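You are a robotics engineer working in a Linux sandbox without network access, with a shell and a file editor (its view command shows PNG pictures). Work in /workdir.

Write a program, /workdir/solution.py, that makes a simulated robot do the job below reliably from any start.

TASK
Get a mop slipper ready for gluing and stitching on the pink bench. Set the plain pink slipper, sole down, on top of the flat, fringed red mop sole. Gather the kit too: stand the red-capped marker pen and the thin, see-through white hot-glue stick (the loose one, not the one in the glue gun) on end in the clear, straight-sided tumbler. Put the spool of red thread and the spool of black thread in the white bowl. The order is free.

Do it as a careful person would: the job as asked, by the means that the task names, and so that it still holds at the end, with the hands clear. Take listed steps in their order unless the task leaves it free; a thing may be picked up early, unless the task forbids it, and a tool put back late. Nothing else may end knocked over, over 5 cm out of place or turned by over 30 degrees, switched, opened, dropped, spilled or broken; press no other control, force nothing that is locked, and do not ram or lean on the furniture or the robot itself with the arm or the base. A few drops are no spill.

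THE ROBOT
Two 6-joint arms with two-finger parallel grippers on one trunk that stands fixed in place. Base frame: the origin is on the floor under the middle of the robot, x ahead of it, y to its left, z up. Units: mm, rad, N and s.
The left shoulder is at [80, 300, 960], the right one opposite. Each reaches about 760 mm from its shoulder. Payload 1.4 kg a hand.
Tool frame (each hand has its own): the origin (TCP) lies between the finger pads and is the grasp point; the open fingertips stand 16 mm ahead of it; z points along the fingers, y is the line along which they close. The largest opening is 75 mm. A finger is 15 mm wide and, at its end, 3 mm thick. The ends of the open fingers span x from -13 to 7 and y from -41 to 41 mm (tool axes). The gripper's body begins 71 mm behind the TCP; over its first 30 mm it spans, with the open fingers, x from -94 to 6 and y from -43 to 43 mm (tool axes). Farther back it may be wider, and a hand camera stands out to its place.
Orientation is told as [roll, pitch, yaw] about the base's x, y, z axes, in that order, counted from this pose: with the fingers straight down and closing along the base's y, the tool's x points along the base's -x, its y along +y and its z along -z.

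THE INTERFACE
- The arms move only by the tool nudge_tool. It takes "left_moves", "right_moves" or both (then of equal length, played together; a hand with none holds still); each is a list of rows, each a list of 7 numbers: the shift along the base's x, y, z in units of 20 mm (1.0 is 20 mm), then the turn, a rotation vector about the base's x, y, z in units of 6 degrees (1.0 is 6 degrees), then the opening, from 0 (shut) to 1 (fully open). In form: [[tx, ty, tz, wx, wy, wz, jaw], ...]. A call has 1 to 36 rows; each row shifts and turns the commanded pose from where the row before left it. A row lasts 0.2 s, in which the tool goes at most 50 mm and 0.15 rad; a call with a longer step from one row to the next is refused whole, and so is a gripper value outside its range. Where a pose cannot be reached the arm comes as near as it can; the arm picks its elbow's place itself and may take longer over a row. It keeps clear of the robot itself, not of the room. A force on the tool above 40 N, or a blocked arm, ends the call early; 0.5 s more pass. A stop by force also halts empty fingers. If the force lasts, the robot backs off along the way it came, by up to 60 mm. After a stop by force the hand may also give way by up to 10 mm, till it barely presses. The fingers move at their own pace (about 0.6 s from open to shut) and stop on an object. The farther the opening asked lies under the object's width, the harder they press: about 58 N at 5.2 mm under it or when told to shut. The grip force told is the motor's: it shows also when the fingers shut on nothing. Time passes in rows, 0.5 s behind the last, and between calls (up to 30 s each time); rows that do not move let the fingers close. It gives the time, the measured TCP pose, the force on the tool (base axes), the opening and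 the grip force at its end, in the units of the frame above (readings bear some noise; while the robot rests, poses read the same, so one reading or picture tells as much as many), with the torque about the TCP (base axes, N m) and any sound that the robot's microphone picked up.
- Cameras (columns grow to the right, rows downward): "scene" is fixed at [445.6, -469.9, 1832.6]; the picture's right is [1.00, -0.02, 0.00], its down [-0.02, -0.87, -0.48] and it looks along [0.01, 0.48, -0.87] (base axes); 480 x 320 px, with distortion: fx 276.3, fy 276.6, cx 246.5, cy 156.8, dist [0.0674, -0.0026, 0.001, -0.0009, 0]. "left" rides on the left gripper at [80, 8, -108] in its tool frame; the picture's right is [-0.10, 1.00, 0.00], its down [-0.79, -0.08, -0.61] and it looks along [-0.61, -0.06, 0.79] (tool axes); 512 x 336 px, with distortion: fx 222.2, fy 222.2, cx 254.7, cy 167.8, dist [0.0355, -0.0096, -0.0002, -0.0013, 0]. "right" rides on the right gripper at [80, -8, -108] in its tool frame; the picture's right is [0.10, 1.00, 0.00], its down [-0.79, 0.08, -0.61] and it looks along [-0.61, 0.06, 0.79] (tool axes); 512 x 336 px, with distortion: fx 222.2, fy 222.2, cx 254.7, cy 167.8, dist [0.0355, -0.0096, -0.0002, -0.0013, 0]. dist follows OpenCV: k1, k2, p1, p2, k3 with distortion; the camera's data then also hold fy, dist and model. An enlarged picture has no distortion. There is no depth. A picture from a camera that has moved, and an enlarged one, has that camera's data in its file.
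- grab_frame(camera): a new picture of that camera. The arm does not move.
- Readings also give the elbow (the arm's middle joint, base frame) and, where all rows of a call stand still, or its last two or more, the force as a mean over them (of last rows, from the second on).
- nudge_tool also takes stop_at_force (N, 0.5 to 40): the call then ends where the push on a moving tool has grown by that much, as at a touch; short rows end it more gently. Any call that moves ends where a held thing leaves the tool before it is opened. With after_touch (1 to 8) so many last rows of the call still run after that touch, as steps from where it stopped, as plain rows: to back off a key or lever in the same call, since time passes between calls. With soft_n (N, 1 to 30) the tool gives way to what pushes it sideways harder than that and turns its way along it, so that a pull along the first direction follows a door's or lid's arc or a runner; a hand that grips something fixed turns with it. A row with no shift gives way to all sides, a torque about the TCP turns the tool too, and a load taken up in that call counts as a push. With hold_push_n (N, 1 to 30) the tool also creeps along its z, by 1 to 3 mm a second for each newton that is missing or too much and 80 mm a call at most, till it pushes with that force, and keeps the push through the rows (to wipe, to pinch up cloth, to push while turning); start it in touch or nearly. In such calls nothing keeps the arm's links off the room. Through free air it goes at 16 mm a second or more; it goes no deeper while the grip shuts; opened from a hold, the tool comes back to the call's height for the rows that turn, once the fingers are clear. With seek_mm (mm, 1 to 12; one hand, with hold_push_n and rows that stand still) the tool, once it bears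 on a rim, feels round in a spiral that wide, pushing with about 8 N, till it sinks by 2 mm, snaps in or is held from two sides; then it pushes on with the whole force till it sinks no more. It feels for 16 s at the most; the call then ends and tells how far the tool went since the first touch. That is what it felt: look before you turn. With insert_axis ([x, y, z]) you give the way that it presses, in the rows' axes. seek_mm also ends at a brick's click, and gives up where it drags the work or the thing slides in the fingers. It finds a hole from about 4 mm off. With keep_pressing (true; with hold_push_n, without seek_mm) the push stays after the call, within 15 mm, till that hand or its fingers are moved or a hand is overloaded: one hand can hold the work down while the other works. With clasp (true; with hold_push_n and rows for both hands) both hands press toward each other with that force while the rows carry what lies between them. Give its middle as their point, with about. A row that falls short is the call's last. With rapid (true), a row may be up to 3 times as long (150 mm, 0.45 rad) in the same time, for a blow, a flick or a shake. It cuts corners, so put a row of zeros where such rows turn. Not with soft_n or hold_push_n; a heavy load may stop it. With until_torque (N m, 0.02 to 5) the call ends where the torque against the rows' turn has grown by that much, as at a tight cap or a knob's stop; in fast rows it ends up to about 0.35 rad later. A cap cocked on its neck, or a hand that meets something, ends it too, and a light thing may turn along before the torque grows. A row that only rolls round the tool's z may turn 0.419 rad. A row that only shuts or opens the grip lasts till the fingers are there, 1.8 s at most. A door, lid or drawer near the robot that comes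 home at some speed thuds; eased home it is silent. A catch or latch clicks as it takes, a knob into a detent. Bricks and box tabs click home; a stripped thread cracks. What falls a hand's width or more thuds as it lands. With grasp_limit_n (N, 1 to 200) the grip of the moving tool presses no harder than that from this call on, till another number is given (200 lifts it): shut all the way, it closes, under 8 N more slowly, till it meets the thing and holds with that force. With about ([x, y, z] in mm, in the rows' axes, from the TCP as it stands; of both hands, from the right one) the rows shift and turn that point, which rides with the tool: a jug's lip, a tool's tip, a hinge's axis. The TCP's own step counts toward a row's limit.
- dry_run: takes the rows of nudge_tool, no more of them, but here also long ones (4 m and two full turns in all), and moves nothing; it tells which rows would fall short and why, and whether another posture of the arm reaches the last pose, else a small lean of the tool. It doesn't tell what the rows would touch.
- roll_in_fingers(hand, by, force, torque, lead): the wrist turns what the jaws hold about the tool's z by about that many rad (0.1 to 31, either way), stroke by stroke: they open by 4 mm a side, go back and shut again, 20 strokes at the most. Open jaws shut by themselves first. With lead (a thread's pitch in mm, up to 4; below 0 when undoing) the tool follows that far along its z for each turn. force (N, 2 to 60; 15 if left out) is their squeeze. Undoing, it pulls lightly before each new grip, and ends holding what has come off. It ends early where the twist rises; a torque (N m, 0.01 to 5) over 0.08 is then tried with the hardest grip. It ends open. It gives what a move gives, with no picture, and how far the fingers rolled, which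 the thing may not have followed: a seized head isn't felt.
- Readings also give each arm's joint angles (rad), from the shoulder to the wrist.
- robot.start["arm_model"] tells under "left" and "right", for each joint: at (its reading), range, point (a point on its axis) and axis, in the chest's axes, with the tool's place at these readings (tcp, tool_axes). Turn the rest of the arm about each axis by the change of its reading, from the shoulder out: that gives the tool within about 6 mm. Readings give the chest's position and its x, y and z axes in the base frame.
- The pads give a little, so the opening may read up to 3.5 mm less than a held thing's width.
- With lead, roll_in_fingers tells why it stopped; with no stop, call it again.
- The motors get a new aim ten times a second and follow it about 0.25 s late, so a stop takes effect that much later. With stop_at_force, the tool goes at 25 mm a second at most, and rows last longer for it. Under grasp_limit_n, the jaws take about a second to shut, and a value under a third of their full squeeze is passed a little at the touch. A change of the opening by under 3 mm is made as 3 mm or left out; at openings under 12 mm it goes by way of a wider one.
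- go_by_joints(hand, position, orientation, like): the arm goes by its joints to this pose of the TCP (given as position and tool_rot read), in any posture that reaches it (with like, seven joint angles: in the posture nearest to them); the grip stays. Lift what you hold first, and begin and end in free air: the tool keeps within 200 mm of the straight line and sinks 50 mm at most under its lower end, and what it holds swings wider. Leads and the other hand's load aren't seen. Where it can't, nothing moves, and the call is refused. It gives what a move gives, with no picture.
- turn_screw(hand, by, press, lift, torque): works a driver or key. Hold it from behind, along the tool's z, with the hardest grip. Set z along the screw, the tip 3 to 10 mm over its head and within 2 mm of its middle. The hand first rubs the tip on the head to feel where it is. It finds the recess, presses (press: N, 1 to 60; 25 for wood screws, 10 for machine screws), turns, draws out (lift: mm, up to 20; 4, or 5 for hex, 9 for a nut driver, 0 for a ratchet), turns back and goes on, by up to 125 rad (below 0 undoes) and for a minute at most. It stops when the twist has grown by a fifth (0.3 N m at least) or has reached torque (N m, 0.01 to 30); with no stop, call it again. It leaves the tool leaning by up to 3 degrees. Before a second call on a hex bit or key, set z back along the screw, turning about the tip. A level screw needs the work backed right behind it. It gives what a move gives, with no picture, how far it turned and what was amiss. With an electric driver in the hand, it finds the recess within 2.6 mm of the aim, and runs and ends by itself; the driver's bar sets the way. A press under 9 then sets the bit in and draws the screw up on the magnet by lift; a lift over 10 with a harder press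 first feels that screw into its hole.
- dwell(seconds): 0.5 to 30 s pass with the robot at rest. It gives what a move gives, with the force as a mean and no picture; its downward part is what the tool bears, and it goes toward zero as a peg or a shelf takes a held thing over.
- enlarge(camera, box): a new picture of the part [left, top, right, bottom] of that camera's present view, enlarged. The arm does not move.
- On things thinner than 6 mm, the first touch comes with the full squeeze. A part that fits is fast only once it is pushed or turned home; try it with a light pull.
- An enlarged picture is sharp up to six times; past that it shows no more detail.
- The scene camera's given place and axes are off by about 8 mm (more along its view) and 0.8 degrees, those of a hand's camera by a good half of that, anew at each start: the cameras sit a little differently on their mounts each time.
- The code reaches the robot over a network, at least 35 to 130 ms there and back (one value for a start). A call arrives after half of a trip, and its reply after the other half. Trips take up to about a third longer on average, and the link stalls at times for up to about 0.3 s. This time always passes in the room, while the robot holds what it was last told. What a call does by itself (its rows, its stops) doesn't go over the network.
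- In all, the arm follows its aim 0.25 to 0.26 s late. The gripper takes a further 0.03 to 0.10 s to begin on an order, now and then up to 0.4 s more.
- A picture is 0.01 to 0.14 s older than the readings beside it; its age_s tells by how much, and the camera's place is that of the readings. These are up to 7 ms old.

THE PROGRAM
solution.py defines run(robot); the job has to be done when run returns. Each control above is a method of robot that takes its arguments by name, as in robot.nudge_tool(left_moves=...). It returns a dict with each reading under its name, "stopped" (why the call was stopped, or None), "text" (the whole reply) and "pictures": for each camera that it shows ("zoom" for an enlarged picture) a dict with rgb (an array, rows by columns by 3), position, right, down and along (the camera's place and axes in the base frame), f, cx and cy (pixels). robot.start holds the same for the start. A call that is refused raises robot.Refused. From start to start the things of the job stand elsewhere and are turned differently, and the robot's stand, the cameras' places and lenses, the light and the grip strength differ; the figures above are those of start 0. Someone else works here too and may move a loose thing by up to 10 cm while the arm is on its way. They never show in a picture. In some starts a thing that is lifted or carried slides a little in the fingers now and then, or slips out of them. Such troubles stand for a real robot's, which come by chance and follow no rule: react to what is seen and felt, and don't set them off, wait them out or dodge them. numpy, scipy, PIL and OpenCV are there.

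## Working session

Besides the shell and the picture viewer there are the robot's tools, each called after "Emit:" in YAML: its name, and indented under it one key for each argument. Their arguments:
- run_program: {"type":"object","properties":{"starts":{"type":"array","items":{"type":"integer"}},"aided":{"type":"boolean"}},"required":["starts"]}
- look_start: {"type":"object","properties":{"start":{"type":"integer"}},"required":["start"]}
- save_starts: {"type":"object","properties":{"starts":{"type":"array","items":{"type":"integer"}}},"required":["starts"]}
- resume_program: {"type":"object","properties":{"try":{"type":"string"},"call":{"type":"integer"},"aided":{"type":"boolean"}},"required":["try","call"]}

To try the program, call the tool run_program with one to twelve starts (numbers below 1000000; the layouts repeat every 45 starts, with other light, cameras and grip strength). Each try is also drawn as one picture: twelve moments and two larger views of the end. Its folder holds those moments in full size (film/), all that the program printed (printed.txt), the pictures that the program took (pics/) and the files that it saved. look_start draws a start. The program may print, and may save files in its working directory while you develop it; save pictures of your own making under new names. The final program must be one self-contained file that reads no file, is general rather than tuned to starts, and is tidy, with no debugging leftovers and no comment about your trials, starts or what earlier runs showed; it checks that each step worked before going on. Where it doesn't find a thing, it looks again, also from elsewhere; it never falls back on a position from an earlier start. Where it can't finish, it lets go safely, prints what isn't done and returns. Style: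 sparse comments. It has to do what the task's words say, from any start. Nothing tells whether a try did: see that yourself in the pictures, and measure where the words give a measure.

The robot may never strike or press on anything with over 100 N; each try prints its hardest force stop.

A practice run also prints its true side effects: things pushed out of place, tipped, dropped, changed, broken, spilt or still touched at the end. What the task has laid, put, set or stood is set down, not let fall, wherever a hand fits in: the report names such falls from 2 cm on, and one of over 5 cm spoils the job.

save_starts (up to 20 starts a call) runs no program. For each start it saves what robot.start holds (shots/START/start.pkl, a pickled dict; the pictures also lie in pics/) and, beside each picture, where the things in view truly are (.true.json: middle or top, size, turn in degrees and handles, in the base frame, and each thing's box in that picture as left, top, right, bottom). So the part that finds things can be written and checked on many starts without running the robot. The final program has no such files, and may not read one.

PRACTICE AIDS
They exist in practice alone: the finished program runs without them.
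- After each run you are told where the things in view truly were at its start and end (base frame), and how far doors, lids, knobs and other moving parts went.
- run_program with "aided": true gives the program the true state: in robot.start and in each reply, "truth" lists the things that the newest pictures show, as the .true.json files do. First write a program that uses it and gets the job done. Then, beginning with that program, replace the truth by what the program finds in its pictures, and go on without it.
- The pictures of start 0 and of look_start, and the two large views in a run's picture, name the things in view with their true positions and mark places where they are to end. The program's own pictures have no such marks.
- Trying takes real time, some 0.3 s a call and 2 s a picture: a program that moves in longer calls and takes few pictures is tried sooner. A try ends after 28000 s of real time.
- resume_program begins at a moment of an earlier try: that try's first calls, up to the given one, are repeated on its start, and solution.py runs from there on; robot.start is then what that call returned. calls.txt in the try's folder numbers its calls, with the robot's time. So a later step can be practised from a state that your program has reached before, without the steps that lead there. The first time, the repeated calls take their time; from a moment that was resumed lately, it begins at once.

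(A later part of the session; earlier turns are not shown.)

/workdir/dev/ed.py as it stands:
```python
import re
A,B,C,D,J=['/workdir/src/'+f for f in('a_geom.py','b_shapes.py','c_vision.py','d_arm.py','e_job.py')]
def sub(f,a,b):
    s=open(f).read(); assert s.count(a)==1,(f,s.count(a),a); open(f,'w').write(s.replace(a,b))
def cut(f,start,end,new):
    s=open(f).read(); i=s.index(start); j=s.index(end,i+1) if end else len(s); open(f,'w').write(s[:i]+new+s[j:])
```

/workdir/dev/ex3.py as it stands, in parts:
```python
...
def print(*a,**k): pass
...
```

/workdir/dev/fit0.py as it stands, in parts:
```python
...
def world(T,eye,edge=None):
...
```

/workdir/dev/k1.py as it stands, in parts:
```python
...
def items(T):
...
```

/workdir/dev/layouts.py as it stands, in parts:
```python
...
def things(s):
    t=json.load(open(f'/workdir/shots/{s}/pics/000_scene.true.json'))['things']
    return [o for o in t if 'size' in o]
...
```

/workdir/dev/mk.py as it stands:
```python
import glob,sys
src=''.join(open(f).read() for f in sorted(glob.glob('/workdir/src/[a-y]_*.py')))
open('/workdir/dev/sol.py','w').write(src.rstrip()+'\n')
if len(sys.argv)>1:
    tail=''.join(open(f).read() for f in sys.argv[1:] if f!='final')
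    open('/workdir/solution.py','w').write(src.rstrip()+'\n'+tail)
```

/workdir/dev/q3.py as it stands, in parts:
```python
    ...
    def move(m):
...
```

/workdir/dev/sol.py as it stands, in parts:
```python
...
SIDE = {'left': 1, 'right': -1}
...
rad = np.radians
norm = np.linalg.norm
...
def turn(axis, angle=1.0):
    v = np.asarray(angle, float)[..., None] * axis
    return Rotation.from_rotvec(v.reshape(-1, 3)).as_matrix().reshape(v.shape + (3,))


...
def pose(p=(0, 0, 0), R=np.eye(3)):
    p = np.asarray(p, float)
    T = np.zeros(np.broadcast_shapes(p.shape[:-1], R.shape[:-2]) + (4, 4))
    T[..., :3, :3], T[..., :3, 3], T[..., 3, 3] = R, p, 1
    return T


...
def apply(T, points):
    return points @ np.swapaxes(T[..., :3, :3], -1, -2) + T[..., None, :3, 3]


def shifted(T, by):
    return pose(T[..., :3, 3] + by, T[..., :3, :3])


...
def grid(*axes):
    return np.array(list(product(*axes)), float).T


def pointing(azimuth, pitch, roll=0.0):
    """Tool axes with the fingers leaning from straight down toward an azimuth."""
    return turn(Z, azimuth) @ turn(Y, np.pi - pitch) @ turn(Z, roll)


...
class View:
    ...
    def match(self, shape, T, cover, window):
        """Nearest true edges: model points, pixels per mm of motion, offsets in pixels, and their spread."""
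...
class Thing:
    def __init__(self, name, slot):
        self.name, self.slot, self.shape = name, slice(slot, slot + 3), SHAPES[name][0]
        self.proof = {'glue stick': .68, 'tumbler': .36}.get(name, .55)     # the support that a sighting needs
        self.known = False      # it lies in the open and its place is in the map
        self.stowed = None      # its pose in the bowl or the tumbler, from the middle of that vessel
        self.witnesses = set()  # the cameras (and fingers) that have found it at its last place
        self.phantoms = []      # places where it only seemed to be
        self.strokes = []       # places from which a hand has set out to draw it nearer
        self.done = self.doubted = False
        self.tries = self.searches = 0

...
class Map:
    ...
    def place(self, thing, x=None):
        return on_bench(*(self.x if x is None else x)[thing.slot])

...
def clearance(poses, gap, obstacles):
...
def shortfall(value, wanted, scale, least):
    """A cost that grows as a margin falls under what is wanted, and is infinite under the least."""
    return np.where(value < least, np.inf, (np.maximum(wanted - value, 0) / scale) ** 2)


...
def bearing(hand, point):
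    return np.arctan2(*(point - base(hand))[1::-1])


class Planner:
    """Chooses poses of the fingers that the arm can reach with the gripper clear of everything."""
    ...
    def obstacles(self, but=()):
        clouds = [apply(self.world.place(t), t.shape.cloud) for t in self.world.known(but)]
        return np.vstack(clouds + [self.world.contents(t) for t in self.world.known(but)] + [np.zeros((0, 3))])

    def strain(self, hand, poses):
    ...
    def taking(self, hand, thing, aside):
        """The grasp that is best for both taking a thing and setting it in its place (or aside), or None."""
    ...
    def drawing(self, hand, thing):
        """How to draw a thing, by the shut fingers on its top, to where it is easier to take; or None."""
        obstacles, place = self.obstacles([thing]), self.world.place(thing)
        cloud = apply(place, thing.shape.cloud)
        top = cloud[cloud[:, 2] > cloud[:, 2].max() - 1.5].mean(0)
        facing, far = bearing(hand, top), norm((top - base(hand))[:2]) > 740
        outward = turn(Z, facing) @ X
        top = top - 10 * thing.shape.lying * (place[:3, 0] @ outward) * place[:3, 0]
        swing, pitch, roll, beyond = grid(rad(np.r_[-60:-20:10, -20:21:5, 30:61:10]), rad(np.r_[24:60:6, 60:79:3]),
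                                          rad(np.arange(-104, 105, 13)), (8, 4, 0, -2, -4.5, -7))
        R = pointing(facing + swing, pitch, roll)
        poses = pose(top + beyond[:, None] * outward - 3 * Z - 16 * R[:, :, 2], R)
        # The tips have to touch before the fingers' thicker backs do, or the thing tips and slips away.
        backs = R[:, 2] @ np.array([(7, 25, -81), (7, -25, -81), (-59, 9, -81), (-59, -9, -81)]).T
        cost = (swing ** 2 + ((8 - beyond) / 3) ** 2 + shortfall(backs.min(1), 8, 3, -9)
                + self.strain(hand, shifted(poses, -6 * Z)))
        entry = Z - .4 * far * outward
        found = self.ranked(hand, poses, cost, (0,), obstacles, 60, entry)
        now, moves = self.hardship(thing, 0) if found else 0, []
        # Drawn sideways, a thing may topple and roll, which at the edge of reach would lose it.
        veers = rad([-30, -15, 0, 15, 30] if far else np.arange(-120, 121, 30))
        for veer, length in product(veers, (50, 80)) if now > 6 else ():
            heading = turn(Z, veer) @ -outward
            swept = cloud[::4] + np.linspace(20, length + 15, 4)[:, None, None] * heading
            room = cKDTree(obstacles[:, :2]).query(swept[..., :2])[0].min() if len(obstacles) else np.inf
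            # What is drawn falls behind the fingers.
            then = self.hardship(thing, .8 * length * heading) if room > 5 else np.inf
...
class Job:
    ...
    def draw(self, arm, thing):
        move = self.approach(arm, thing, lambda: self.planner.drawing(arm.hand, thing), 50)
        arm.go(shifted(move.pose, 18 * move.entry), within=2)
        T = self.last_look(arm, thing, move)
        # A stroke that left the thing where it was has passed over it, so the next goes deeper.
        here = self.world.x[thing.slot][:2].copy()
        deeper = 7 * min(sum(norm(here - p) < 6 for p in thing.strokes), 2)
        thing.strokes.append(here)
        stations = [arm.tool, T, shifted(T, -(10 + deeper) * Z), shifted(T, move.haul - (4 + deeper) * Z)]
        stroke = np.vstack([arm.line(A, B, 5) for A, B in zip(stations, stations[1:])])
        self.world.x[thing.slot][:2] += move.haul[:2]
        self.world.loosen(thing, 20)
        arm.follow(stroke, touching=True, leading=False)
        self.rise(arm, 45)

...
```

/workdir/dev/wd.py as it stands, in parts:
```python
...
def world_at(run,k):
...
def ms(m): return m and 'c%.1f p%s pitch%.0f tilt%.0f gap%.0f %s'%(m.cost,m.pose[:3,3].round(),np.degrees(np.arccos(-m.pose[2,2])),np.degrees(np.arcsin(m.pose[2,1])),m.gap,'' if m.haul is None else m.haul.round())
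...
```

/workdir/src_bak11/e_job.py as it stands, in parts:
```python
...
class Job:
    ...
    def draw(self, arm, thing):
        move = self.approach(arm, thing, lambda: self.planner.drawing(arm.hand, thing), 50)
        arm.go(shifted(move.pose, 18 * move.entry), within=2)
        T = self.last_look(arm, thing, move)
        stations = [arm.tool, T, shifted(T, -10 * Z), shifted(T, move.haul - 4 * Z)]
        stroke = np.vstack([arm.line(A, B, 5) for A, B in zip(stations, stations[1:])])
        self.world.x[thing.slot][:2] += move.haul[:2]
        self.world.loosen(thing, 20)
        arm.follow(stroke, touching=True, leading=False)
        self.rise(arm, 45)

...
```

```bash
cd /workdir/dev; python3 dr2.py | sort -k6,6g | awk '{print substr($1,1,3),$2,"p"$4,"r"$6,"b"$8,"m"$10,"t"$12}' | paste - - - -
```

```text
/04 L39 p69 r-79 b3 m14 t90	045 L39 p66 r-79 b-8 m9 t0	045 L39 p66 r-79 b-8 m3 t0	045 L39 p66 r-79 b-8 m6 t0
045 L39 p66 r-79 b-8 m3 t0	045 L39 p66 r-78 b-8 m5 t0	046 L39 p69 r-78 b0 m14 t0	051 L39 p66 r-78 b8 m33 t0
/04 L39 p69 r-66 b3 m12 t0	/04 L39 p69 r-66 b-0 m6 t0	/04 L39 p69 r-66 b-6 m27 t90	045 L39 p69 r-66 b-9 m1 t0
045 L39 p69 r-66 b-5 m20 t90	045 L39 p69 r-66 b-8 m24 t90	045 L39 p69 r-66 b-8 m21 t90	045 L39 p69 r-66 b-9 m19 t90
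045 L39 p69 r-66 b-2 m22 t90	050 L39 p69 r-66 b-1 m11 t90	051 L39 p69 r-66 b7 m42 t0	051 L39 p69 r-66 b-1 m8 t0
/04 L39 p69 r-65 b-5 m18 t90	045 L39 p69 r-65 b-8 m21 t90	046 L39 p69 r-65 b-1 m21 t0	046 L39 p69 r-65 b-1 m23 t90
046 L39 p69 r-65 b-1 m19 t90	046 L39 p69 r-65 b9 m43 t0	051 L39 p69 r-65 b-0 m20 t0	045 L39 p72 r-53 b-8 m3 t0
042 L4 p63 r3 b8 m42 t0	043 L4 p63 r3 b9 m43 t0	047 L4 p63 r3 b9 m39 t0	047 L4 p63 r4 b10 m38 t0
047 L4 p63 r4 b9 m44 t0	047 L4 p63 r4 b9 m48 t0	051 L4 p63 r4 b1 m0 t0	050 L4 p63 r5 b1 m0 t0
050 L4 p63 r5 b1 m0 t0	051 L4 p63 r5 b1 m0 t0	051 L4 p63 r5 b1 m0 t0	051 L4 p63 r5 b0 m0 t0
051 L4 p63 r5 b1 m0 t0	047 L16 p69 r77 b9 m65 t0	047 L16 p69 r78 b8 m68 t0	050 L16 p69 r78 b8 m66 t0
046 L18 p63 r89 b8 m43 t180	051 L18 p63 r89 b9 m42 t180	046 L18 p72 r90 b-5 m3 t0	046 L18 p72 r90 b-8 m4 t0
046 L18 p72 r90 b-4 m19 t90	046 L18 p69 r90 b-7 m25 t90	046 L18 p72 r90 b-4 m21 t90	046 L18 p72 r90 b-5 m19 t90
046 L18 p72 r90 b-4 m17 t90	050 L18 p72 r90 b-6 m3 t0	051 L18 p63 r90 b9 m39 t180	051 L18 p72 r90 b-4 m21 t90
051 L18 p72 r90 b-6 m21 t90			
```

```bash
cd /workdir/dev; cat > /tmp/e1.py <<'EOF'
from ed import *
sub(J, """        # A stroke that left the thing where it was has passed over it, so the next goes deeper.
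        here = self.world.x[thing.slot][:2].copy()
        deeper = 7 * min(sum(norm(here - p) < 6 for p in thing.strokes), 2)
        thing.strokes.append(here)
        stations = [arm.tool, T, shifted(T, -(10 + deeper) * Z), shifted(T, move.haul - (4 + deeper) * Z)]
""", """        stations = [arm.tool, T, shifted(T, -10 * Z), shifted(T, move.haul - 4 * Z)]
""")
sub(C, """        self.strokes = []       # places from which a hand has set out to draw it nearer
""", "")
sub(D, """        cost = (swing ** 2 + ((8 - beyond) / 3) ** 2 + shortfall(backs.min(1), 8, 3, -9)
                + self.strain(hand, shifted(poses, -6 * Z)))
""", """        cost = (swing ** 2 + ((8 - beyond) / 3) ** 2 + shortfall(backs.min(1), 8, 3, -9)
                + self.strain(hand, shifted(poses, -6 * Z)))
        # The fingers' edges slide over a flat top, so they have to catch its far rim.
        cost[(np.abs(roll) < 1) & (beyond < 8) & (not thing.shape.lying)] = np.inf
""")
EOF
PYTHONPATH=. python3 /tmp/e1.py; python3 mk.py final; grep -h "choose" ../runs/051_start6574/notes.txt | head -5;  grep -h "choose" ../runs/051_start6484/notes.txt | head -5; cat > pl.py <<'EOF'
from wd import *
for run in ('051_start6574','051_start6484','051_start6529','050_start6349','051_start6439'):
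  for k in (4,5):
    w=world_at(run,k); p=Planner(w); t=w.things['red spool']
    if not t.known: continue
    print(run,k,[n for n,x in w.things.items() if x.done],'\n   take',ms(p.taking('right',t,False)),'\n   draw',ms(p.drawing('right',t)))
EOF
time python3 pl.py | grep -v ^ok
```

```text
 33 choose  -> [left,slipper,direct] 
 47 choose  -> [left,slipper,direct] 
 76 choose  -> [right,black spool,direct] 
106 choose  -> [right,glue stick,direct] 
133 choose  -> [right,marker,direct] 
 33 choose  -> [left,slipper,direct] 
 61 choose  -> [right,black spool,direct] 
 92 choose  -> [right,glue stick,direct] 
117 choose  -> [right,marker,direct] 
129 choose  -> [right,marker,direct] 
Still running in the background as job /tmp/bash_jobs.1000/ede2492e657d (pid 7645).
```

```bash
tail -n +11 /tmp/bash_jobs.1000/ede2492e657d/stdout; nproc
```

```text
051_start6574 4 ['slipper', 'black spool'] 
   take None 
   draw c29.1 p[ 763. -126.  847.] pitch63 tilt0 gap0 [-35.  36.   0.]
051_start6574 5 ['slipper', 'black spool', 'glue stick'] 
   take None 
   draw c31.7 p[ 763. -126.  847.] pitch63 tilt0 gap0 [-35.  36.   0.]
051_start6484 4 ['slipper', 'black spool', 'glue stick'] 
   take None 
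   draw c34.3 p[ 763. -125.  847.] pitch63 tilt0 gap0 [-35.  36.   0.]
051_start6484 5 ['slipper', 'black spool', 'glue stick'] 
   take None 
   draw c34.4 p[ 763. -125.  847.] pitch63 tilt0 gap0 [-35.  36.   0.]
051_start6529 4 ['slipper', 'black spool', 'glue stick'] 
   take None 
   draw c36.1 p[ 763. -126.  847.] pitch63 tilt0 gap0 [-35.  36.   0.]
051_start6529 5 ['slipper', 'marker', 'black spool', 'glue stick'] 
   take None 
   draw c35.0 p[ 763. -126.  847.] pitch63 tilt0 gap0 [-35.  36.   0.]
050_start6349 4 ['slipper', 'black spool', 'glue stick'] 
   take None 
   draw c30.6 p[ 763. -126.  847.] pitch63 tilt0 gap0 [-35.  36.   0.]
050_start6349 5 ['slipper', 'marker', 'black spool', 'glue stick'] 
   take None 
   draw c29.1 p[ 763. -126.  847.] pitch63 tilt0 gap0 [-35.  36.   0.]
051_start6439 4 ['slipper', 'black spool', 'glue stick'] 
   take c24.6 p[ 759. -119.  840.] pitch60 tilt14 gap48  
   draw c32.2 p[ 762. -125.  847.] pitch63 tilt0 gap0 [-35.  36.   0.]
2
```

```bash
cd /workdir/dev; awk 'length>120' ../solution.py; python3 mk.py tail.py
```

```text
(no output)
```

Emit:
run_program:
  starts: [6574,6484,6498,6619,6444,6489]
  aided: true

```text
start 6574: the program ran to its end; ended at 432 s after 208 calls; force stops 0; side effects: none; picture: runs/053_start6574/film.png
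truly, at the start (base frame, mm): thread spool middle [767.0, -121.0, 821.0], turned 149.0 degrees; white bowl middle [630.0, 0.0, 831.0], turned 166.0 degrees; thread spool middle [560.0, -135.0, 821.0], turned -133.0 degrees; glue stick middle [504.0, -206.0, 803.0], turned 180.0 degrees; tumbler middle [638.0, -196.0, 855.0], turned 169.0 degrees; marker pen middle [645.0, -320.0, 809.0], turned 0.0 degrees; right-foot plain slipper middle [600.0, 161.0, 834.0], turned 0.0 degrees; mop sole middle [637.0, 417.0, 808.0], turned -170.0 degrees; mending drawer middle [670.0, -283.0, 673.0], slid to 0.0 (shut 0.0, open 340.0); craft drawer middle [670.0, 250.0, 673.0], slid to 0.0 (shut 0.0, open 340.0)
truly, at the end (base frame, mm): thread spool middle [619.0, -19.0, 830.0], turned -168.0 degrees; white bowl middle [630.0, 0.0, 831.0], turned 165.0 degrees; thread spool middle [651.0, -1.0, 828.0], turned -123.0 degrees; glue stick middle [625.0, -211.0, 858.0], turned -165.0 degrees; tumbler middle [638.0, -196.0, 855.0], turned 169.0 degrees; marker pen middle [627.0, -186.0, 876.0], turned -9.0 degrees; right-foot plain slipper middle [634.0, 415.0, 850.0], turned 8.0 degrees; mop sole middle [637.0, 417.0, 808.0], turned -170.0 degrees
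truly, parts that move: mending drawer slides from 0 (shut) to 340 (open) mm: 0 at the start, 0 to 0 on the way, 0 at the end; craft drawer slides from 0 (shut) to 340 (open) mm: 0 at the start, 0 to 0 on the way, 0 at the end; glue gun trigger slides from 0 (shut) to 14 (open) mm: -0 at the start, -0 to -0 on the way, -0 at the end; loaded glue stick slides from 0 (shut) to 80 (open) mm: 0 at the start, 0 to 0 on the way, 0 at the end; glue gun switch slides from 0 (shut) to 12 (open) mm: 0 at the start, 0 to 0 on the way, 0 at the end

start 6484: the program ran to its end; ended at 370 s after 197 calls; force stops 0; side effects: none; picture: runs/053_start6484/film.png
truly, at the start (base frame, mm): thread spool middle [767.0, -121.0, 821.0], turned 149.0 degrees; white bowl middle [630.0, 0.0, 831.0], turned 166.0 degrees; thread spool middle [560.0, -135.0, 821.0], turned -133.0 degrees; glue stick middle [504.0, -206.0, 803.0], turned 180.0 degrees; tumbler middle [638.0, -196.0, 855.0], turned 169.0 degrees; marker pen middle [645.0, -320.0, 809.0], turned 0.0 degrees; right-foot plain slipper middle [600.0, 161.0, 834.0], turned 0.0 degrees; mop sole middle [637.0, 417.0, 808.0], turned -170.0 degrees; mending drawer middle [670.0, -283.0, 673.0], slid to 0.0 (shut 0.0, open 340.0); craft drawer middle [670.0, 250.0, 673.0], slid to 0.0 (shut 0.0, open 340.0)
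truly, at the end (base frame, mm): thread spool middle [612.0, -13.0, 828.0], turned 168.0 degrees; white bowl middle [630.0, 0.0, 831.0], turned 166.0 degrees; thread spool middle [653.0, -2.0, 828.0], turned -124.0 degrees; glue stick middle [646.0, -195.0, 852.0], turned 83.0 degrees; tumbler middle [638.0, -196.0, 855.0], turned 169.0 degrees; marker pen middle [631.0, -209.0, 877.0], turned 78.0 degrees; right-foot plain slipper middle [632.0, 417.0, 850.0], turned 9.0 degrees; mop sole middle [637.0, 417.0, 808.0], turned -170.0 degrees
truly, parts that move: mending drawer slides from 0 (shut) to 340 (open) mm: 0 at the start, 0 to 0 on the way, 0 at the end; craft drawer slides from 0 (shut) to 340 (open) mm: 0 at the start, 0 to 0 on the way, 0 at the end; glue gun trigger slides from 0 (shut) to 14 (open) mm: -0 at the start, -0 to -0 on the way, -0 at the end; glue gun switch slides from 0 (shut) to 12 (open) mm: 0 at the start, 0 to 0 on the way, 0 at the end

start 6498: the program ran to its end; ended at 445 s after 245 calls; force stops 0; side effects: none; picture: runs/053_start6498/film.png
truly, at the start (base frame, mm): thread spool middle [780.0, 11.0, 821.0], turned 148.0 degrees; white bowl middle [590.0, 30.0, 831.0], turned 0.0 degrees; thread spool middle [636.0, -86.0, 821.0], turned 143.0 degrees; glue stick middle [535.0, -114.0, 803.0], turned -46.0 degrees; tumbler middle [777.0, -182.0, 855.0], turned -163.0 degrees; marker pen middle [527.0, -275.0, 809.0], turned 68.0 degrees; right-foot plain slipper middle [650.0, 211.0, 834.0], turned 0.0 degrees; mop sole middle [701.0, 420.0, 808.0], turned 20.0 degrees; craft drawer middle [720.0, 300.0, 673.0], slid to 0.0 (shut 0.0, open 340.0); mending drawer middle [720.0, -233.0,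 673.0], slid to 0.0 (shut 0.0, open 340.0)
truly, at the end (base frame, mm): thread spool middle [790.0, 12.0, 821.0], turned 171.0 degrees; white bowl middle [593.0, 30.0, 831.0], turned -6.0 degrees; thread spool middle [578.0, 37.0, 821.0], turned 122.0 degrees; glue stick middle [766.0, -193.0, 857.0], turned 22.0 degrees; tumbler middle [777.0, -182.0, 855.0], turned -163.0 degrees; marker pen middle [779.0, -171.0, 877.0], turned 112.0 degrees; right-foot plain slipper middle [699.0, 421.0, 850.0], turned 19.0 degrees; mop sole middle [702.0, 420.0, 808.0], turned 20.0 degrees
truly, parts that move: craft drawer slides from 0 (shut) to 340 (open) mm: 0 at the start, 0 to 0 on the way, 0 at the end; mending drawer slides from 0 (shut) to 340 (open) mm: 0 at the start, 0 to 0 on the way, 0 at the end; glue gun trigger slides from 0 (shut) to 14 (open) mm: -0 at the start, -0 to -0 on the way, -0 at the end
Not done: the red spool is not in its place (bowl).

start 6619: the program ran to its end; ended at 377 s after 197 calls; force stops 0; side effects: none; picture: runs/053_start6619/film.png
truly, at the start (base frame, mm): thread spool middle [767.0, -121.0, 821.0], turned 149.0 degrees; white bowl middle [630.0, 0.0, 831.0], turned 166.0 degrees; thread spool middle [560.0, -135.0, 821.0], turned -133.0 degrees; glue stick middle [504.0, -206.0, 803.0], turned 180.0 degrees; tumbler middle [638.0, -196.0, 855.0], turned 169.0 degrees; marker pen middle [645.0, -320.0, 809.0], turned 0.0 degrees; right-foot plain slipper middle [600.0, 161.0, 834.0], turned 0.0 degrees; mop sole middle [637.0, 417.0, 808.0], turned -170.0 degrees; mending drawer middle [670.0, -283.0, 673.0], slid to 0.0 (shut 0.0, open 340.0); craft drawer middle [670.0, 250.0, 673.0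], slid to 0.0 (shut 0.0, open 340.0)
truly, at the end (base frame, mm): thread spool middle [619.0, -20.0, 828.0], turned 173.0 degrees; white bowl middle [630.0, 0.0, 831.0], turned 165.0 degrees; thread spool middle [652.0, -3.0, 828.0], turned -123.0 degrees; tumbler middle [638.0, -196.0, 855.0], turned 169.0 degrees; marker pen middle [627.0, -187.0, 876.0], turned -12.0 degrees; right-foot plain slipper middle [635.0, 417.0, 850.0], turned 8.0 degrees; mop sole middle [637.0, 417.0, 808.0], turned -170.0 degrees
truly, parts that move: mending drawer slides from 0 (shut) to 340 (open) mm: 0 at the start, 0 to 0 on the way, 0 at the end; craft drawer slides from 0 (shut) to 340 (open) mm: 0 at the start, 0 to 0 on the way, 0 at the end; glue gun trigger slides from 0 (shut) to 14 (open) mm: -0 at the start, -0 to -0 on the way, -0 at the end; glue gun switch slides from 0 (shut) to 12 (open) mm: 0 at the start, 0 to 0 on the way, 0 at the end

start 6444: the program ran to its end; ended at 337 s after 193 calls; force stops 0; side effects: none; picture: runs/053_start6444/film.png
truly, at the start (base frame, mm): thread spool middle [756.0, -96.0, 821.0], turned 135.0 degrees; white bowl middle [710.0, 33.0, 831.0], turned -159.0 degrees; thread spool middle [534.0, -147.0, 821.0], turned -25.0 degrees; glue stick middle [538.0, -43.0, 803.0], turned -68.0 degrees; tumbler middle [774.0, -225.0, 855.0], turned 124.0 degrees; marker pen middle [553.0, -372.0, 809.0], turned 63.0 degrees; right-foot plain slipper middle [733.0, 231.0, 834.0], turned 178.0 degrees; mop sole middle [742.0, 443.0, 808.0], turned -162.0 degrees; craft drawer middle [720.0, 300.0, 673.0], slid to 0.0 (shut 0.0, open 340.0); mending drawer middle [720.0, -233.0, 673.0], slid to 0.0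 (shut 0.0, open 340.0)
truly, at the end (base frame, mm): thread spool middle [701.0, 14.0, 828.0], turned 160.0 degrees; white bowl middle [710.0, 33.0, 831.0], turned -159.0 degrees; thread spool middle [726.0, 26.0, 828.0], turned -4.0 degrees; tumbler middle [774.0, -225.0, 855.0], turned 124.0 degrees; marker pen middle [779.0, -233.0, 877.0], turned 9.0 degrees; right-foot plain slipper middle [740.0, 444.0, 850.0], turned -163.0 degrees; mop sole middle [742.0, 443.0, 808.0], turned -162.0 degrees
truly, parts that move: craft drawer slides from 0 (shut) to 340 (open) mm: 0 at the start, 0 to 0 on the way, 0 at the end; mending drawer slides from 0 (shut) to 340 (open) mm: 0 at the start, 0 to 0 on the way, 0 at the end; glue gun trigger slides from 0 (shut) to 14 (open) mm: -0 at the start, -0 to -0 on the way, -0 at the end; glue gun switch slides from 0 (shut) to 12 (open) mm: 0 at the start, 0 to 0 on the way, 0 at the end; loaded glue stick slides from 0 (shut) to 80 (open) mm: 0 at the start, 0 to 0 on the way, 0 at the end

start 6489: the program ran to its end; ended at 348 s after 196 calls; force stops 0; side effects: none; picture: runs/053_start6489/film.png
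truly, at the start (base frame, mm): thread spool middle [756.0, -96.0, 821.0], turned 135.0 degrees; white bowl middle [710.0, 33.0, 831.0], turned -159.0 degrees; thread spool middle [534.0, -147.0, 821.0], turned -25.0 degrees; glue stick middle [538.0, -43.0, 803.0], turned -68.0 degrees; tumbler middle [774.0, -225.0, 855.0], turned 124.0 degrees; marker pen middle [553.0, -372.0, 809.0], turned 63.0 degrees; right-foot plain slipper middle [733.0, 231.0, 834.0], turned 178.0 degrees; mop sole middle [742.0, 443.0, 808.0], turned -162.0 degrees; craft drawer middle [720.0, 300.0, 673.0], slid to 0.0 (shut 0.0, open 340.0); mending drawer middle [720.0, -233.0, 673.0], slid to 0.0 (shut 0.0, open 340.0)
truly, at the end (base frame, mm): thread spool middle [704.0, 42.0, 821.0], turned 153.0 degrees; white bowl middle [710.0, 33.0, 831.0], turned -159.0 degrees; thread spool middle [729.0, 26.0, 828.0], turned -7.0 degrees; glue stick middle [769.0, -227.0, 851.0], turned 126.0 degrees; tumbler middle [774.0, -225.0, 855.0], turned 124.0 degrees; marker pen middle [783.0, -219.0, 877.0], turned -31.0 degrees; right-foot plain slipper middle [743.0, 442.0, 850.0], turned -163.0 degrees; mop sole middle [742.0, 443.0, 808.0], turned -162.0 degrees
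truly, parts that move: craft drawer slides from 0 (shut) to 340 (open) mm: 0 at the start, 0 to 0 on the way, 0 at the end; mending drawer slides from 0 (shut) to 340 (open) mm: 0 at the start, 0 to 0 on the way, 0 at the end; glue gun trigger slides from 0 (shut) to 14 (open) mm: -0 at the start, -0 to -0 on the way, -0 at the end; glue gun switch slides from 0 (shut) to 12 (open) mm: 0 at the start, 0 to 0 on the way, 0 at the end
```

```bash
cd /workdir/dev; python3 mk.py final; python3 s.py 053 | cut -c1-220; python3 dr.py 053 | cut -c1-150; grep -n "choose\|SETBACK\|drawing.*Move" ../runs/053_start6498/notes.txt | cut -c1-150
```

```text
053_start6444  OK  | sl  2/  -1/0 sp 21/ 0 sp 17/ 0 ma  9/90/9 gl? | t334 cpu 80   
053_start6484  OK  | sl  5/ 179/0 sp 22/ 0 sp 23/ 0 ma 15/82/8 gl  8/105/7 | t368 cpu 129  ['the slipper is not where it was'] 
053_start6489  OK  | sl  1/  -1/0 sp 11/90 sp 20/ 0 ma 11/91/9 gl  5/101/7 | t345 cpu 88   
053_start6498  BAD spool | sl  3/  -1/0 sp 198/ 0 sp 17/90 ma 11/90/9 gl 16/102/8 | t443 cpu 148  ['the black spool has moved', 'no way to reach the red spool'] Not done: the red spool is not in its place (bowl).
053_start6574  OK  | sl  4/ 178/0 sp 22/ 9 sp 21/ 0 ma 15/102/7 gl 20/97/8 | t430 cpu 162   
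053_start6619  OK  | sl  2/ 178/0 sp 23/ 0 sp 22/ 0 ma 14/103/8 gl? | t375 cpu 80   
053_start6484 layout 4 
  158 draw right c42.8 pitch63 dist 729 [767.0, -121.0, 821.0] tilt 0 -> (array([-34.,  25.,   0.]), 0) 
  174 take right c17.6 pitch57 dist 703 [733.0, -96.0, 821.0] tilt 0 -> None 
053_start6498 layout 18 Not done: the red spool is not in its place (bowl).
  176 draw right c62.5 pitch72 dist 784 [780.0, 11.0, 821.0] tilt 0 -> (array([ 3., -1.,  0.]), 0) 
  225 draw right c59.3 pitch72 dist 787 [783.0, 10.0, 821.0] tilt 0 -> (array([7., 2., 0.]), 0) 
053_start6574 layout 4 
  163 draw right c35.9 pitch63 dist 729 [767.0, -121.0, 821.0] tilt 0 -> (array([-33.,  23.,   0.]), 0) 
  179 take right c14.4 pitch57 dist 704 [734.0, -98.0, 821.0] tilt 0 -> None 
053_start6619 layout 4 
  158 draw right c36.5 pitch63 dist 729 [767.0, -121.0, 821.0] tilt 0 -> (array([-37.,  32.,   0.]), 0) 
  174 take right c14.2 pitch57 dist 702 [730.0, -89.0, 821.0] tilt 0 -> None 
46: 33 choose  -> [left,slipper,direct] 
93: 64 choose  -> [right,black spool,direct] 
111: 72 SETBACK in last_look the black spool has moved
122: 76 choose  -> [right,black spool,direct] 
173:106 choose  -> [right,glue stick,direct] 
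226:138 drawing [right,red spool] -> Move(c59.0 p[759.4   6.5 844.9] pitch72 gap0) [-62.7 -49.7   0. ]
227:138 choose  -> [right,marker,direct] 
276:168 drawing [right,red spool] -> Move(c58.7 p[759.    6.3 844.9] pitch72 gap0) [-62.7 -49.7   0. ]
277:168 choose  -> [right,red spool,draw] 
278:168 drawing [right,red spool] -> Move(c58.7 p[759.    6.3 844.9] pitch72 gap0) [-62.7 -49.7   0. ]
284:172 drawing [right,red spool] -> Move(c62.5 p[758.9   6.  844.9] pitch72 gap0) [-62.7 -49.7   0. ]
311:183 choose  ->  
343:196 drawing [right,red spool] -> Move(c89.4 p[761.6   6.6 844.9] pitch72 gap0) [-62.8 -49.5   0. ]
344:196 choose  -> [right,red spool,draw] 
345:196 drawing [right,red spool] -> Move(c89.4 p[761.6   6.6 844.9] pitch72 gap0) [-62.8 -49.5   0. ]
352:200 SETBACK in approach no way to reach the red spool
366:204 choose  ->  
398:217 drawing [right,red spool] -> Move(c89.3 p[761.3   6.9 844.9] pitch72 gap0) [-62.8 -49.5   0. ]
399:217 choose  -> [right,red spool,draw] 
400:217 drawing [right,red spool] -> Move(c89.3 p[761.3   6.9 844.9] pitch72 gap0) [-62.8 -49.5   0. ]
406:221 drawing [right,red spool] -> Move(c59.3 p[760.8   7.5 844.9] pitch72 gap0) [-47.9 -64.1   0. ]
433:232 choose  ->  
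466:245 choose  ->  
```

```bash
cd /workdir/dev; cat > pl.py <<'EOF'
from wd import *
for run,k in (('053_start6498',6),('050_start6363',5),('051_start6453',5)):
    w=world_at(run,k); p=Planner(w); t=w.things['red spool']
    print(run,k,[n for n,x in w.things.items() if x.done],ms(p.drawing('right',t)))
    ob=p.obstacles([t]); top=w.place(t)[:3,3]+43*Z
    for hand in SIDE:
        f=bearing(hand,top); out=turn(Z,f)@X
        swing,pitch,roll,beyond=grid(rad(np.arange(-25,26,2.5)),rad(np.arange(66,82,1.5)),rad(np.arange(-104,105,13)),np.arange(-8,9,1.))
        R=pointing(f+swing,pitch,roll); T=pose(top+beyond[:,None]*out-3*Z-16*R[:,:,2],R)
        s=p.strain(hand,T)+p.strain(hand,shifted(T,-6*Z)); ok=np.isfinite(s)
        c=np.full(len(s),-99.); c[ok]=clearance(T[ok],0,ob)
        for lim in (.5,-3,-8):
            print('  ',hand,'clear>',lim,' '.join('%.1f:%s'%(np.degrees(q),int(beyond[(c>lim)&(pitch==q)].max(initial=-9))) for q in np.unique(pitch)))
EOF
time python3 pl.py | grep -v ^ok
```

```text
053_start6498 6 ['slipper', 'marker', 'black spool', 'glue stick'] c58.7 p[759.   6. 845.] pitch72 tilt72 gap0 [-63. -50.   0.]
   left clear> 0.5 66.0:-9 67.5:-6 69.0:-4 70.5:-2 72.0:-3 73.5:-5 75.0:-9 76.5:-9 78.0:-9 79.5:-9 81.0:-9
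   left clear> -3 66.0:-2 67.5:-1 69.0:0 70.5:2 72.0:-1 73.5:0 75.0:-1 76.5:-9 78.0:-9 79.5:-9 81.0:-9
   left clear> -8 66.0:0 67.5:1 69.0:2 70.5:3 72.0:4 73.5:5 75.0:5 76.5:6 78.0:7 79.5:7 81.0:1
   right clear> 0.5 66.0:-9 67.5:-8 69.0:-5 70.5:-3 72.0:-4 73.5:-3 75.0:-9 76.5:-9 78.0:-9 79.5:-9 81.0:-9
   right clear> -3 66.0:-8 67.5:-5 69.0:-4 70.5:-3 72.0:-1 73.5:-1 75.0:-2 76.5:-9 78.0:-9 79.5:-9 81.0:-9
   right clear> -8 66.0:-7 67.5:-5 69.0:-4 70.5:-2 72.0:-1 73.5:0 75.0:0 76.5:1 78.0:1 79.5:1 81.0:1
050_start6363 5 ['slipper', 'marker', 'black spool', 'glue stick'] c55.9 p[759.   6. 845.] pitch72 tilt72 gap0 [-63. -50.   0.]
   left clear> 0.5 66.0:-9 67.5:-7 69.0:-5 70.5:-3 72.0:-4 73.5:-5 75.0:-9 76.5:-9 78.0:-9 79.5:-9 81.0:-9
   left clear> -3 66.0:-3 67.5:-1 69.0:0 70.5:-1 72.0:-2 73.5:-1 75.0:-2 76.5:-9 78.0:-9 79.5:-9 81.0:-9
   left clear> -8 66.0:0 67.5:1 69.0:2 70.5:3 72.0:3 73.5:5 75.0:4 76.5:6 78.0:6 79.5:6 81.0:0
   right clear> 0.5 66.0:-9 67.5:-8 69.0:-4 70.5:-3 72.0:-4 73.5:-3 75.0:-9 76.5:-9 78.0:-9 79.5:-9 81.0:-9
   right clear> -3 66.0:-8 67.5:-6 69.0:-4 70.5:-3 72.0:-1 73.5:-1 75.0:-2 76.5:-9 78.0:-9 79.5:-9 81.0:-9
   right clear> -8 66.0:-8 67.5:-6 69.0:-4 70.5:-2 72.0:-1 73.5:-1 75.0:0 76.5:1 78.0:0 79.5:1 81.0:0
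051_start6453 5 ['slipper', 'marker', 'black spool', 'glue stick'] c46.1 p[760.   8. 845.] pitch72 tilt72 gap0 [-63. -50.   0.]
   left clear> 0.5 66.0:-9 67.5:-3 69.0:-2 70.5:-1 72.0:-4 73.5:-4 75.0:-9 76.5:-9 78.0:-9 79.5:-9 81.0:-9
   left clear> -3 66.0:0 67.5:1 69.0:3 70.5:3 72.0:0 73.5:1 75.0:-2 76.5:-9 78.0:-9 79.5:-9 81.0:-9
   left clear> -8 66.0:2 67.5:2 69.0:4 70.5:4 72.0:5 73.5:6 75.0:6 76.5:7 78.0:8 79.5:8 81.0:1
   right clear> 0.5 66.0:-9 67.5:-6 69.0:-3 70.5:-2 72.0:-3 73.5:-2 75.0:-9 76.5:-9 78.0:-9 79.5:-9 81.0:-9
   right clear> -3 66.0:-7 67.5:-5 69.0:-3 70.5:-2 72.0:-1 73.5:-1 75.0:-1 76.5:-7 78.0:-7 79.5:-9 81.0:-9
   right clear> -8 66.0:-7 67.5:-5 69.0:-3 70.5:-2 72.0:0 73.5:0 75.0:1 76.5:1 78.0:1 79.5:1 81.0:1
real	4m14.977s
user	4m28.478s
sys	0m3.962s
```

```bash
cd /workdir/dev; cat > /tmp/e1.py <<'EOF'
from ed import *
sub(D, """        swing, pitch, roll, beyond = grid(rad(np.r_[-60:-20:10, -20:21:5, 30:61:10]), rad(np.r_[24:60:6, 60:79:3]),
                                          rad(np.arange(-104, 105, 13)), (8, 4, 0, -2, -4.5, -7))
""", """        swings = np.r_[-20:21:2.5] if far else np.r_[-60:-20:10, -20:21:5, 30:61:10]
        pitches = np.r_[54:66:3, 66:79:1.5] if far else np.r_[24:60:6, 60:79:3]
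        swing, pitch, roll, beyond = grid(rad(swings), rad(pitches), rad(np.arange(-104, 105, 13)),
                                          (8, 4, 2, 0, -1, -2, -3, -4, -5, -7))
""")
sub(D, """        cost = (swing ** 2 + ((8 - beyond) / 3) ** 2 + shortfall(backs.min(1), 8, 3, -9)
                + self.strain(hand, shifted(poses, -6 * Z)))
""", """        cost = (swing ** 2 + shortfall(beyond, 8, 3, -9) + shortfall(beyond, -2, 1, -9)
                + shortfall(backs.min(1), 8, 3, -9) + self.strain(hand, shifted(poses, -6 * Z)))
""")
EOF
PYTHONPATH=. python3 /tmp/e1.py; python3 mk.py final; cat > pl.py <<'EOF'
from wd import *
import glob,re
for f in sorted(glob.glob('w_0[45]*.pkl')):
    run,k=re.match(r'w_(.*)_(\d+).pkl',f).groups()
    if not os.path.exists(f'/workdir/runs/{run}/log.pkl'): continue
    try: w=world_at(run,int(k))
    except Exception as e: continue
    p=Planner(w); t=w.things['red spool']
    if not t.known or int(run[-4:])%45==4 and k=='4': continue
    for h in SIDE:
        t0=time.time(); m=p.drawing(h,t); top=w.place(t)[:3,3]
        if m: print(run,k,'L%d'%(int(run[-4:])%45),h,ms(m),'beyond %.1f'%((apply(m.pose,16*Z)[0]-top)@(turn(Z,bearing(h,top))@X)),'clear %.1f'%clearance(m.pose[None],0,p.obstacles([t]))[0],'%.1fs'%(time.time()-t0))
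EOF
time python3 pl.py | grep -v ^ok
```

```text
050_start6349 5 L4 right c29.1 p[ 763. -126.  847.] pitch63 tilt0 gap0 [-35.  36.   0.] beyond 8.0 clear 3.0 3.2s
050_start6363 5 L18 right c67.8 p[761.   9. 845.] pitch72 tilt72 gap0 [-48. -64.   0.] beyond -4.0 clear 4.1 1.6s
051_start6453 5 L18 left c98.8 p[760.  17. 845.] pitch74 tilt-73 gap0 [-49.  63.   0.] beyond -5.0 clear 2.2 1.6s
051_start6453 5 L18 right c55.7 p[762.   9. 845.] pitch72 tilt72 gap0 [-63. -50.   0.] beyond -3.0 clear 3.3 1.7s
051_start6484 5 L4 right c34.4 p[ 763. -125.  847.] pitch63 tilt0 gap0 [-35.  36.   0.] beyond 8.0 clear 2.3 2.8s
051_start6529 5 L4 right c35.0 p[ 763. -126.  847.] pitch63 tilt0 gap0 [-35.  36.   0.] beyond 8.0 clear 2.5 3.2s
051_start6574 5 L4 right c31.7 p[ 763. -126.  847.] pitch63 tilt0 gap0 [-35.  36.   0.] beyond 8.0 clear 2.8 3.1s
053_start6498 6 L18 right c57.9 p[761.   7. 845.] pitch72 tilt72 gap0 [-63. -50.   0.] beyond -5.0 clear 5.6 1.9s
real	0m23.825s
user	0m20.118s
sys	0m3.857s
```

```bash
cd /workdir/dev; python3 - <<'EOF'
from ed import *
sub(D,"shortfall(beyond, -2, 1, -9)","shortfall(beyond, 0, .8, -9)")
EOF
python3 mk.py final; python3 -c "
from wd import *
world_at('051_start6519',5)"; python3 pl.py | grep -v "^ok\|L4"
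```

```text
ok
050_start6363 5 L18 right c88.8 p[761.   9. 845.] pitch72 tilt72 gap0 [-48. -64.   0.] beyond -4.0 clear 4.1 1.4s
051_start6453 5 L18 left c128.8 p[760.  17. 845.] pitch74 tilt-73 gap0 [-49.  63.   0.] beyond -5.0 clear 2.2 1.5s
051_start6453 5 L18 right c68.8 p[762.   9. 845.] pitch72 tilt72 gap0 [-63. -50.   0.] beyond -3.0 clear 3.3 1.4s
051_start6519 5 L39 left c22.3 p[749. -14. 846.] pitch69 tilt-66 gap0 [-29.  40.   0.] beyond 2.0 clear 7.8 1.5s
053_start6498 6 L18 right c84.7 p[762.   8. 845.] pitch74 tilt73 gap0 [-63. -50.   0.] beyond -3.0 clear 2.3 1.4s
```

```bash
cd /workdir/dev; awk 'length>120' ../solution.py; python3 mk.py tail.py
```

```text
(no output)
```

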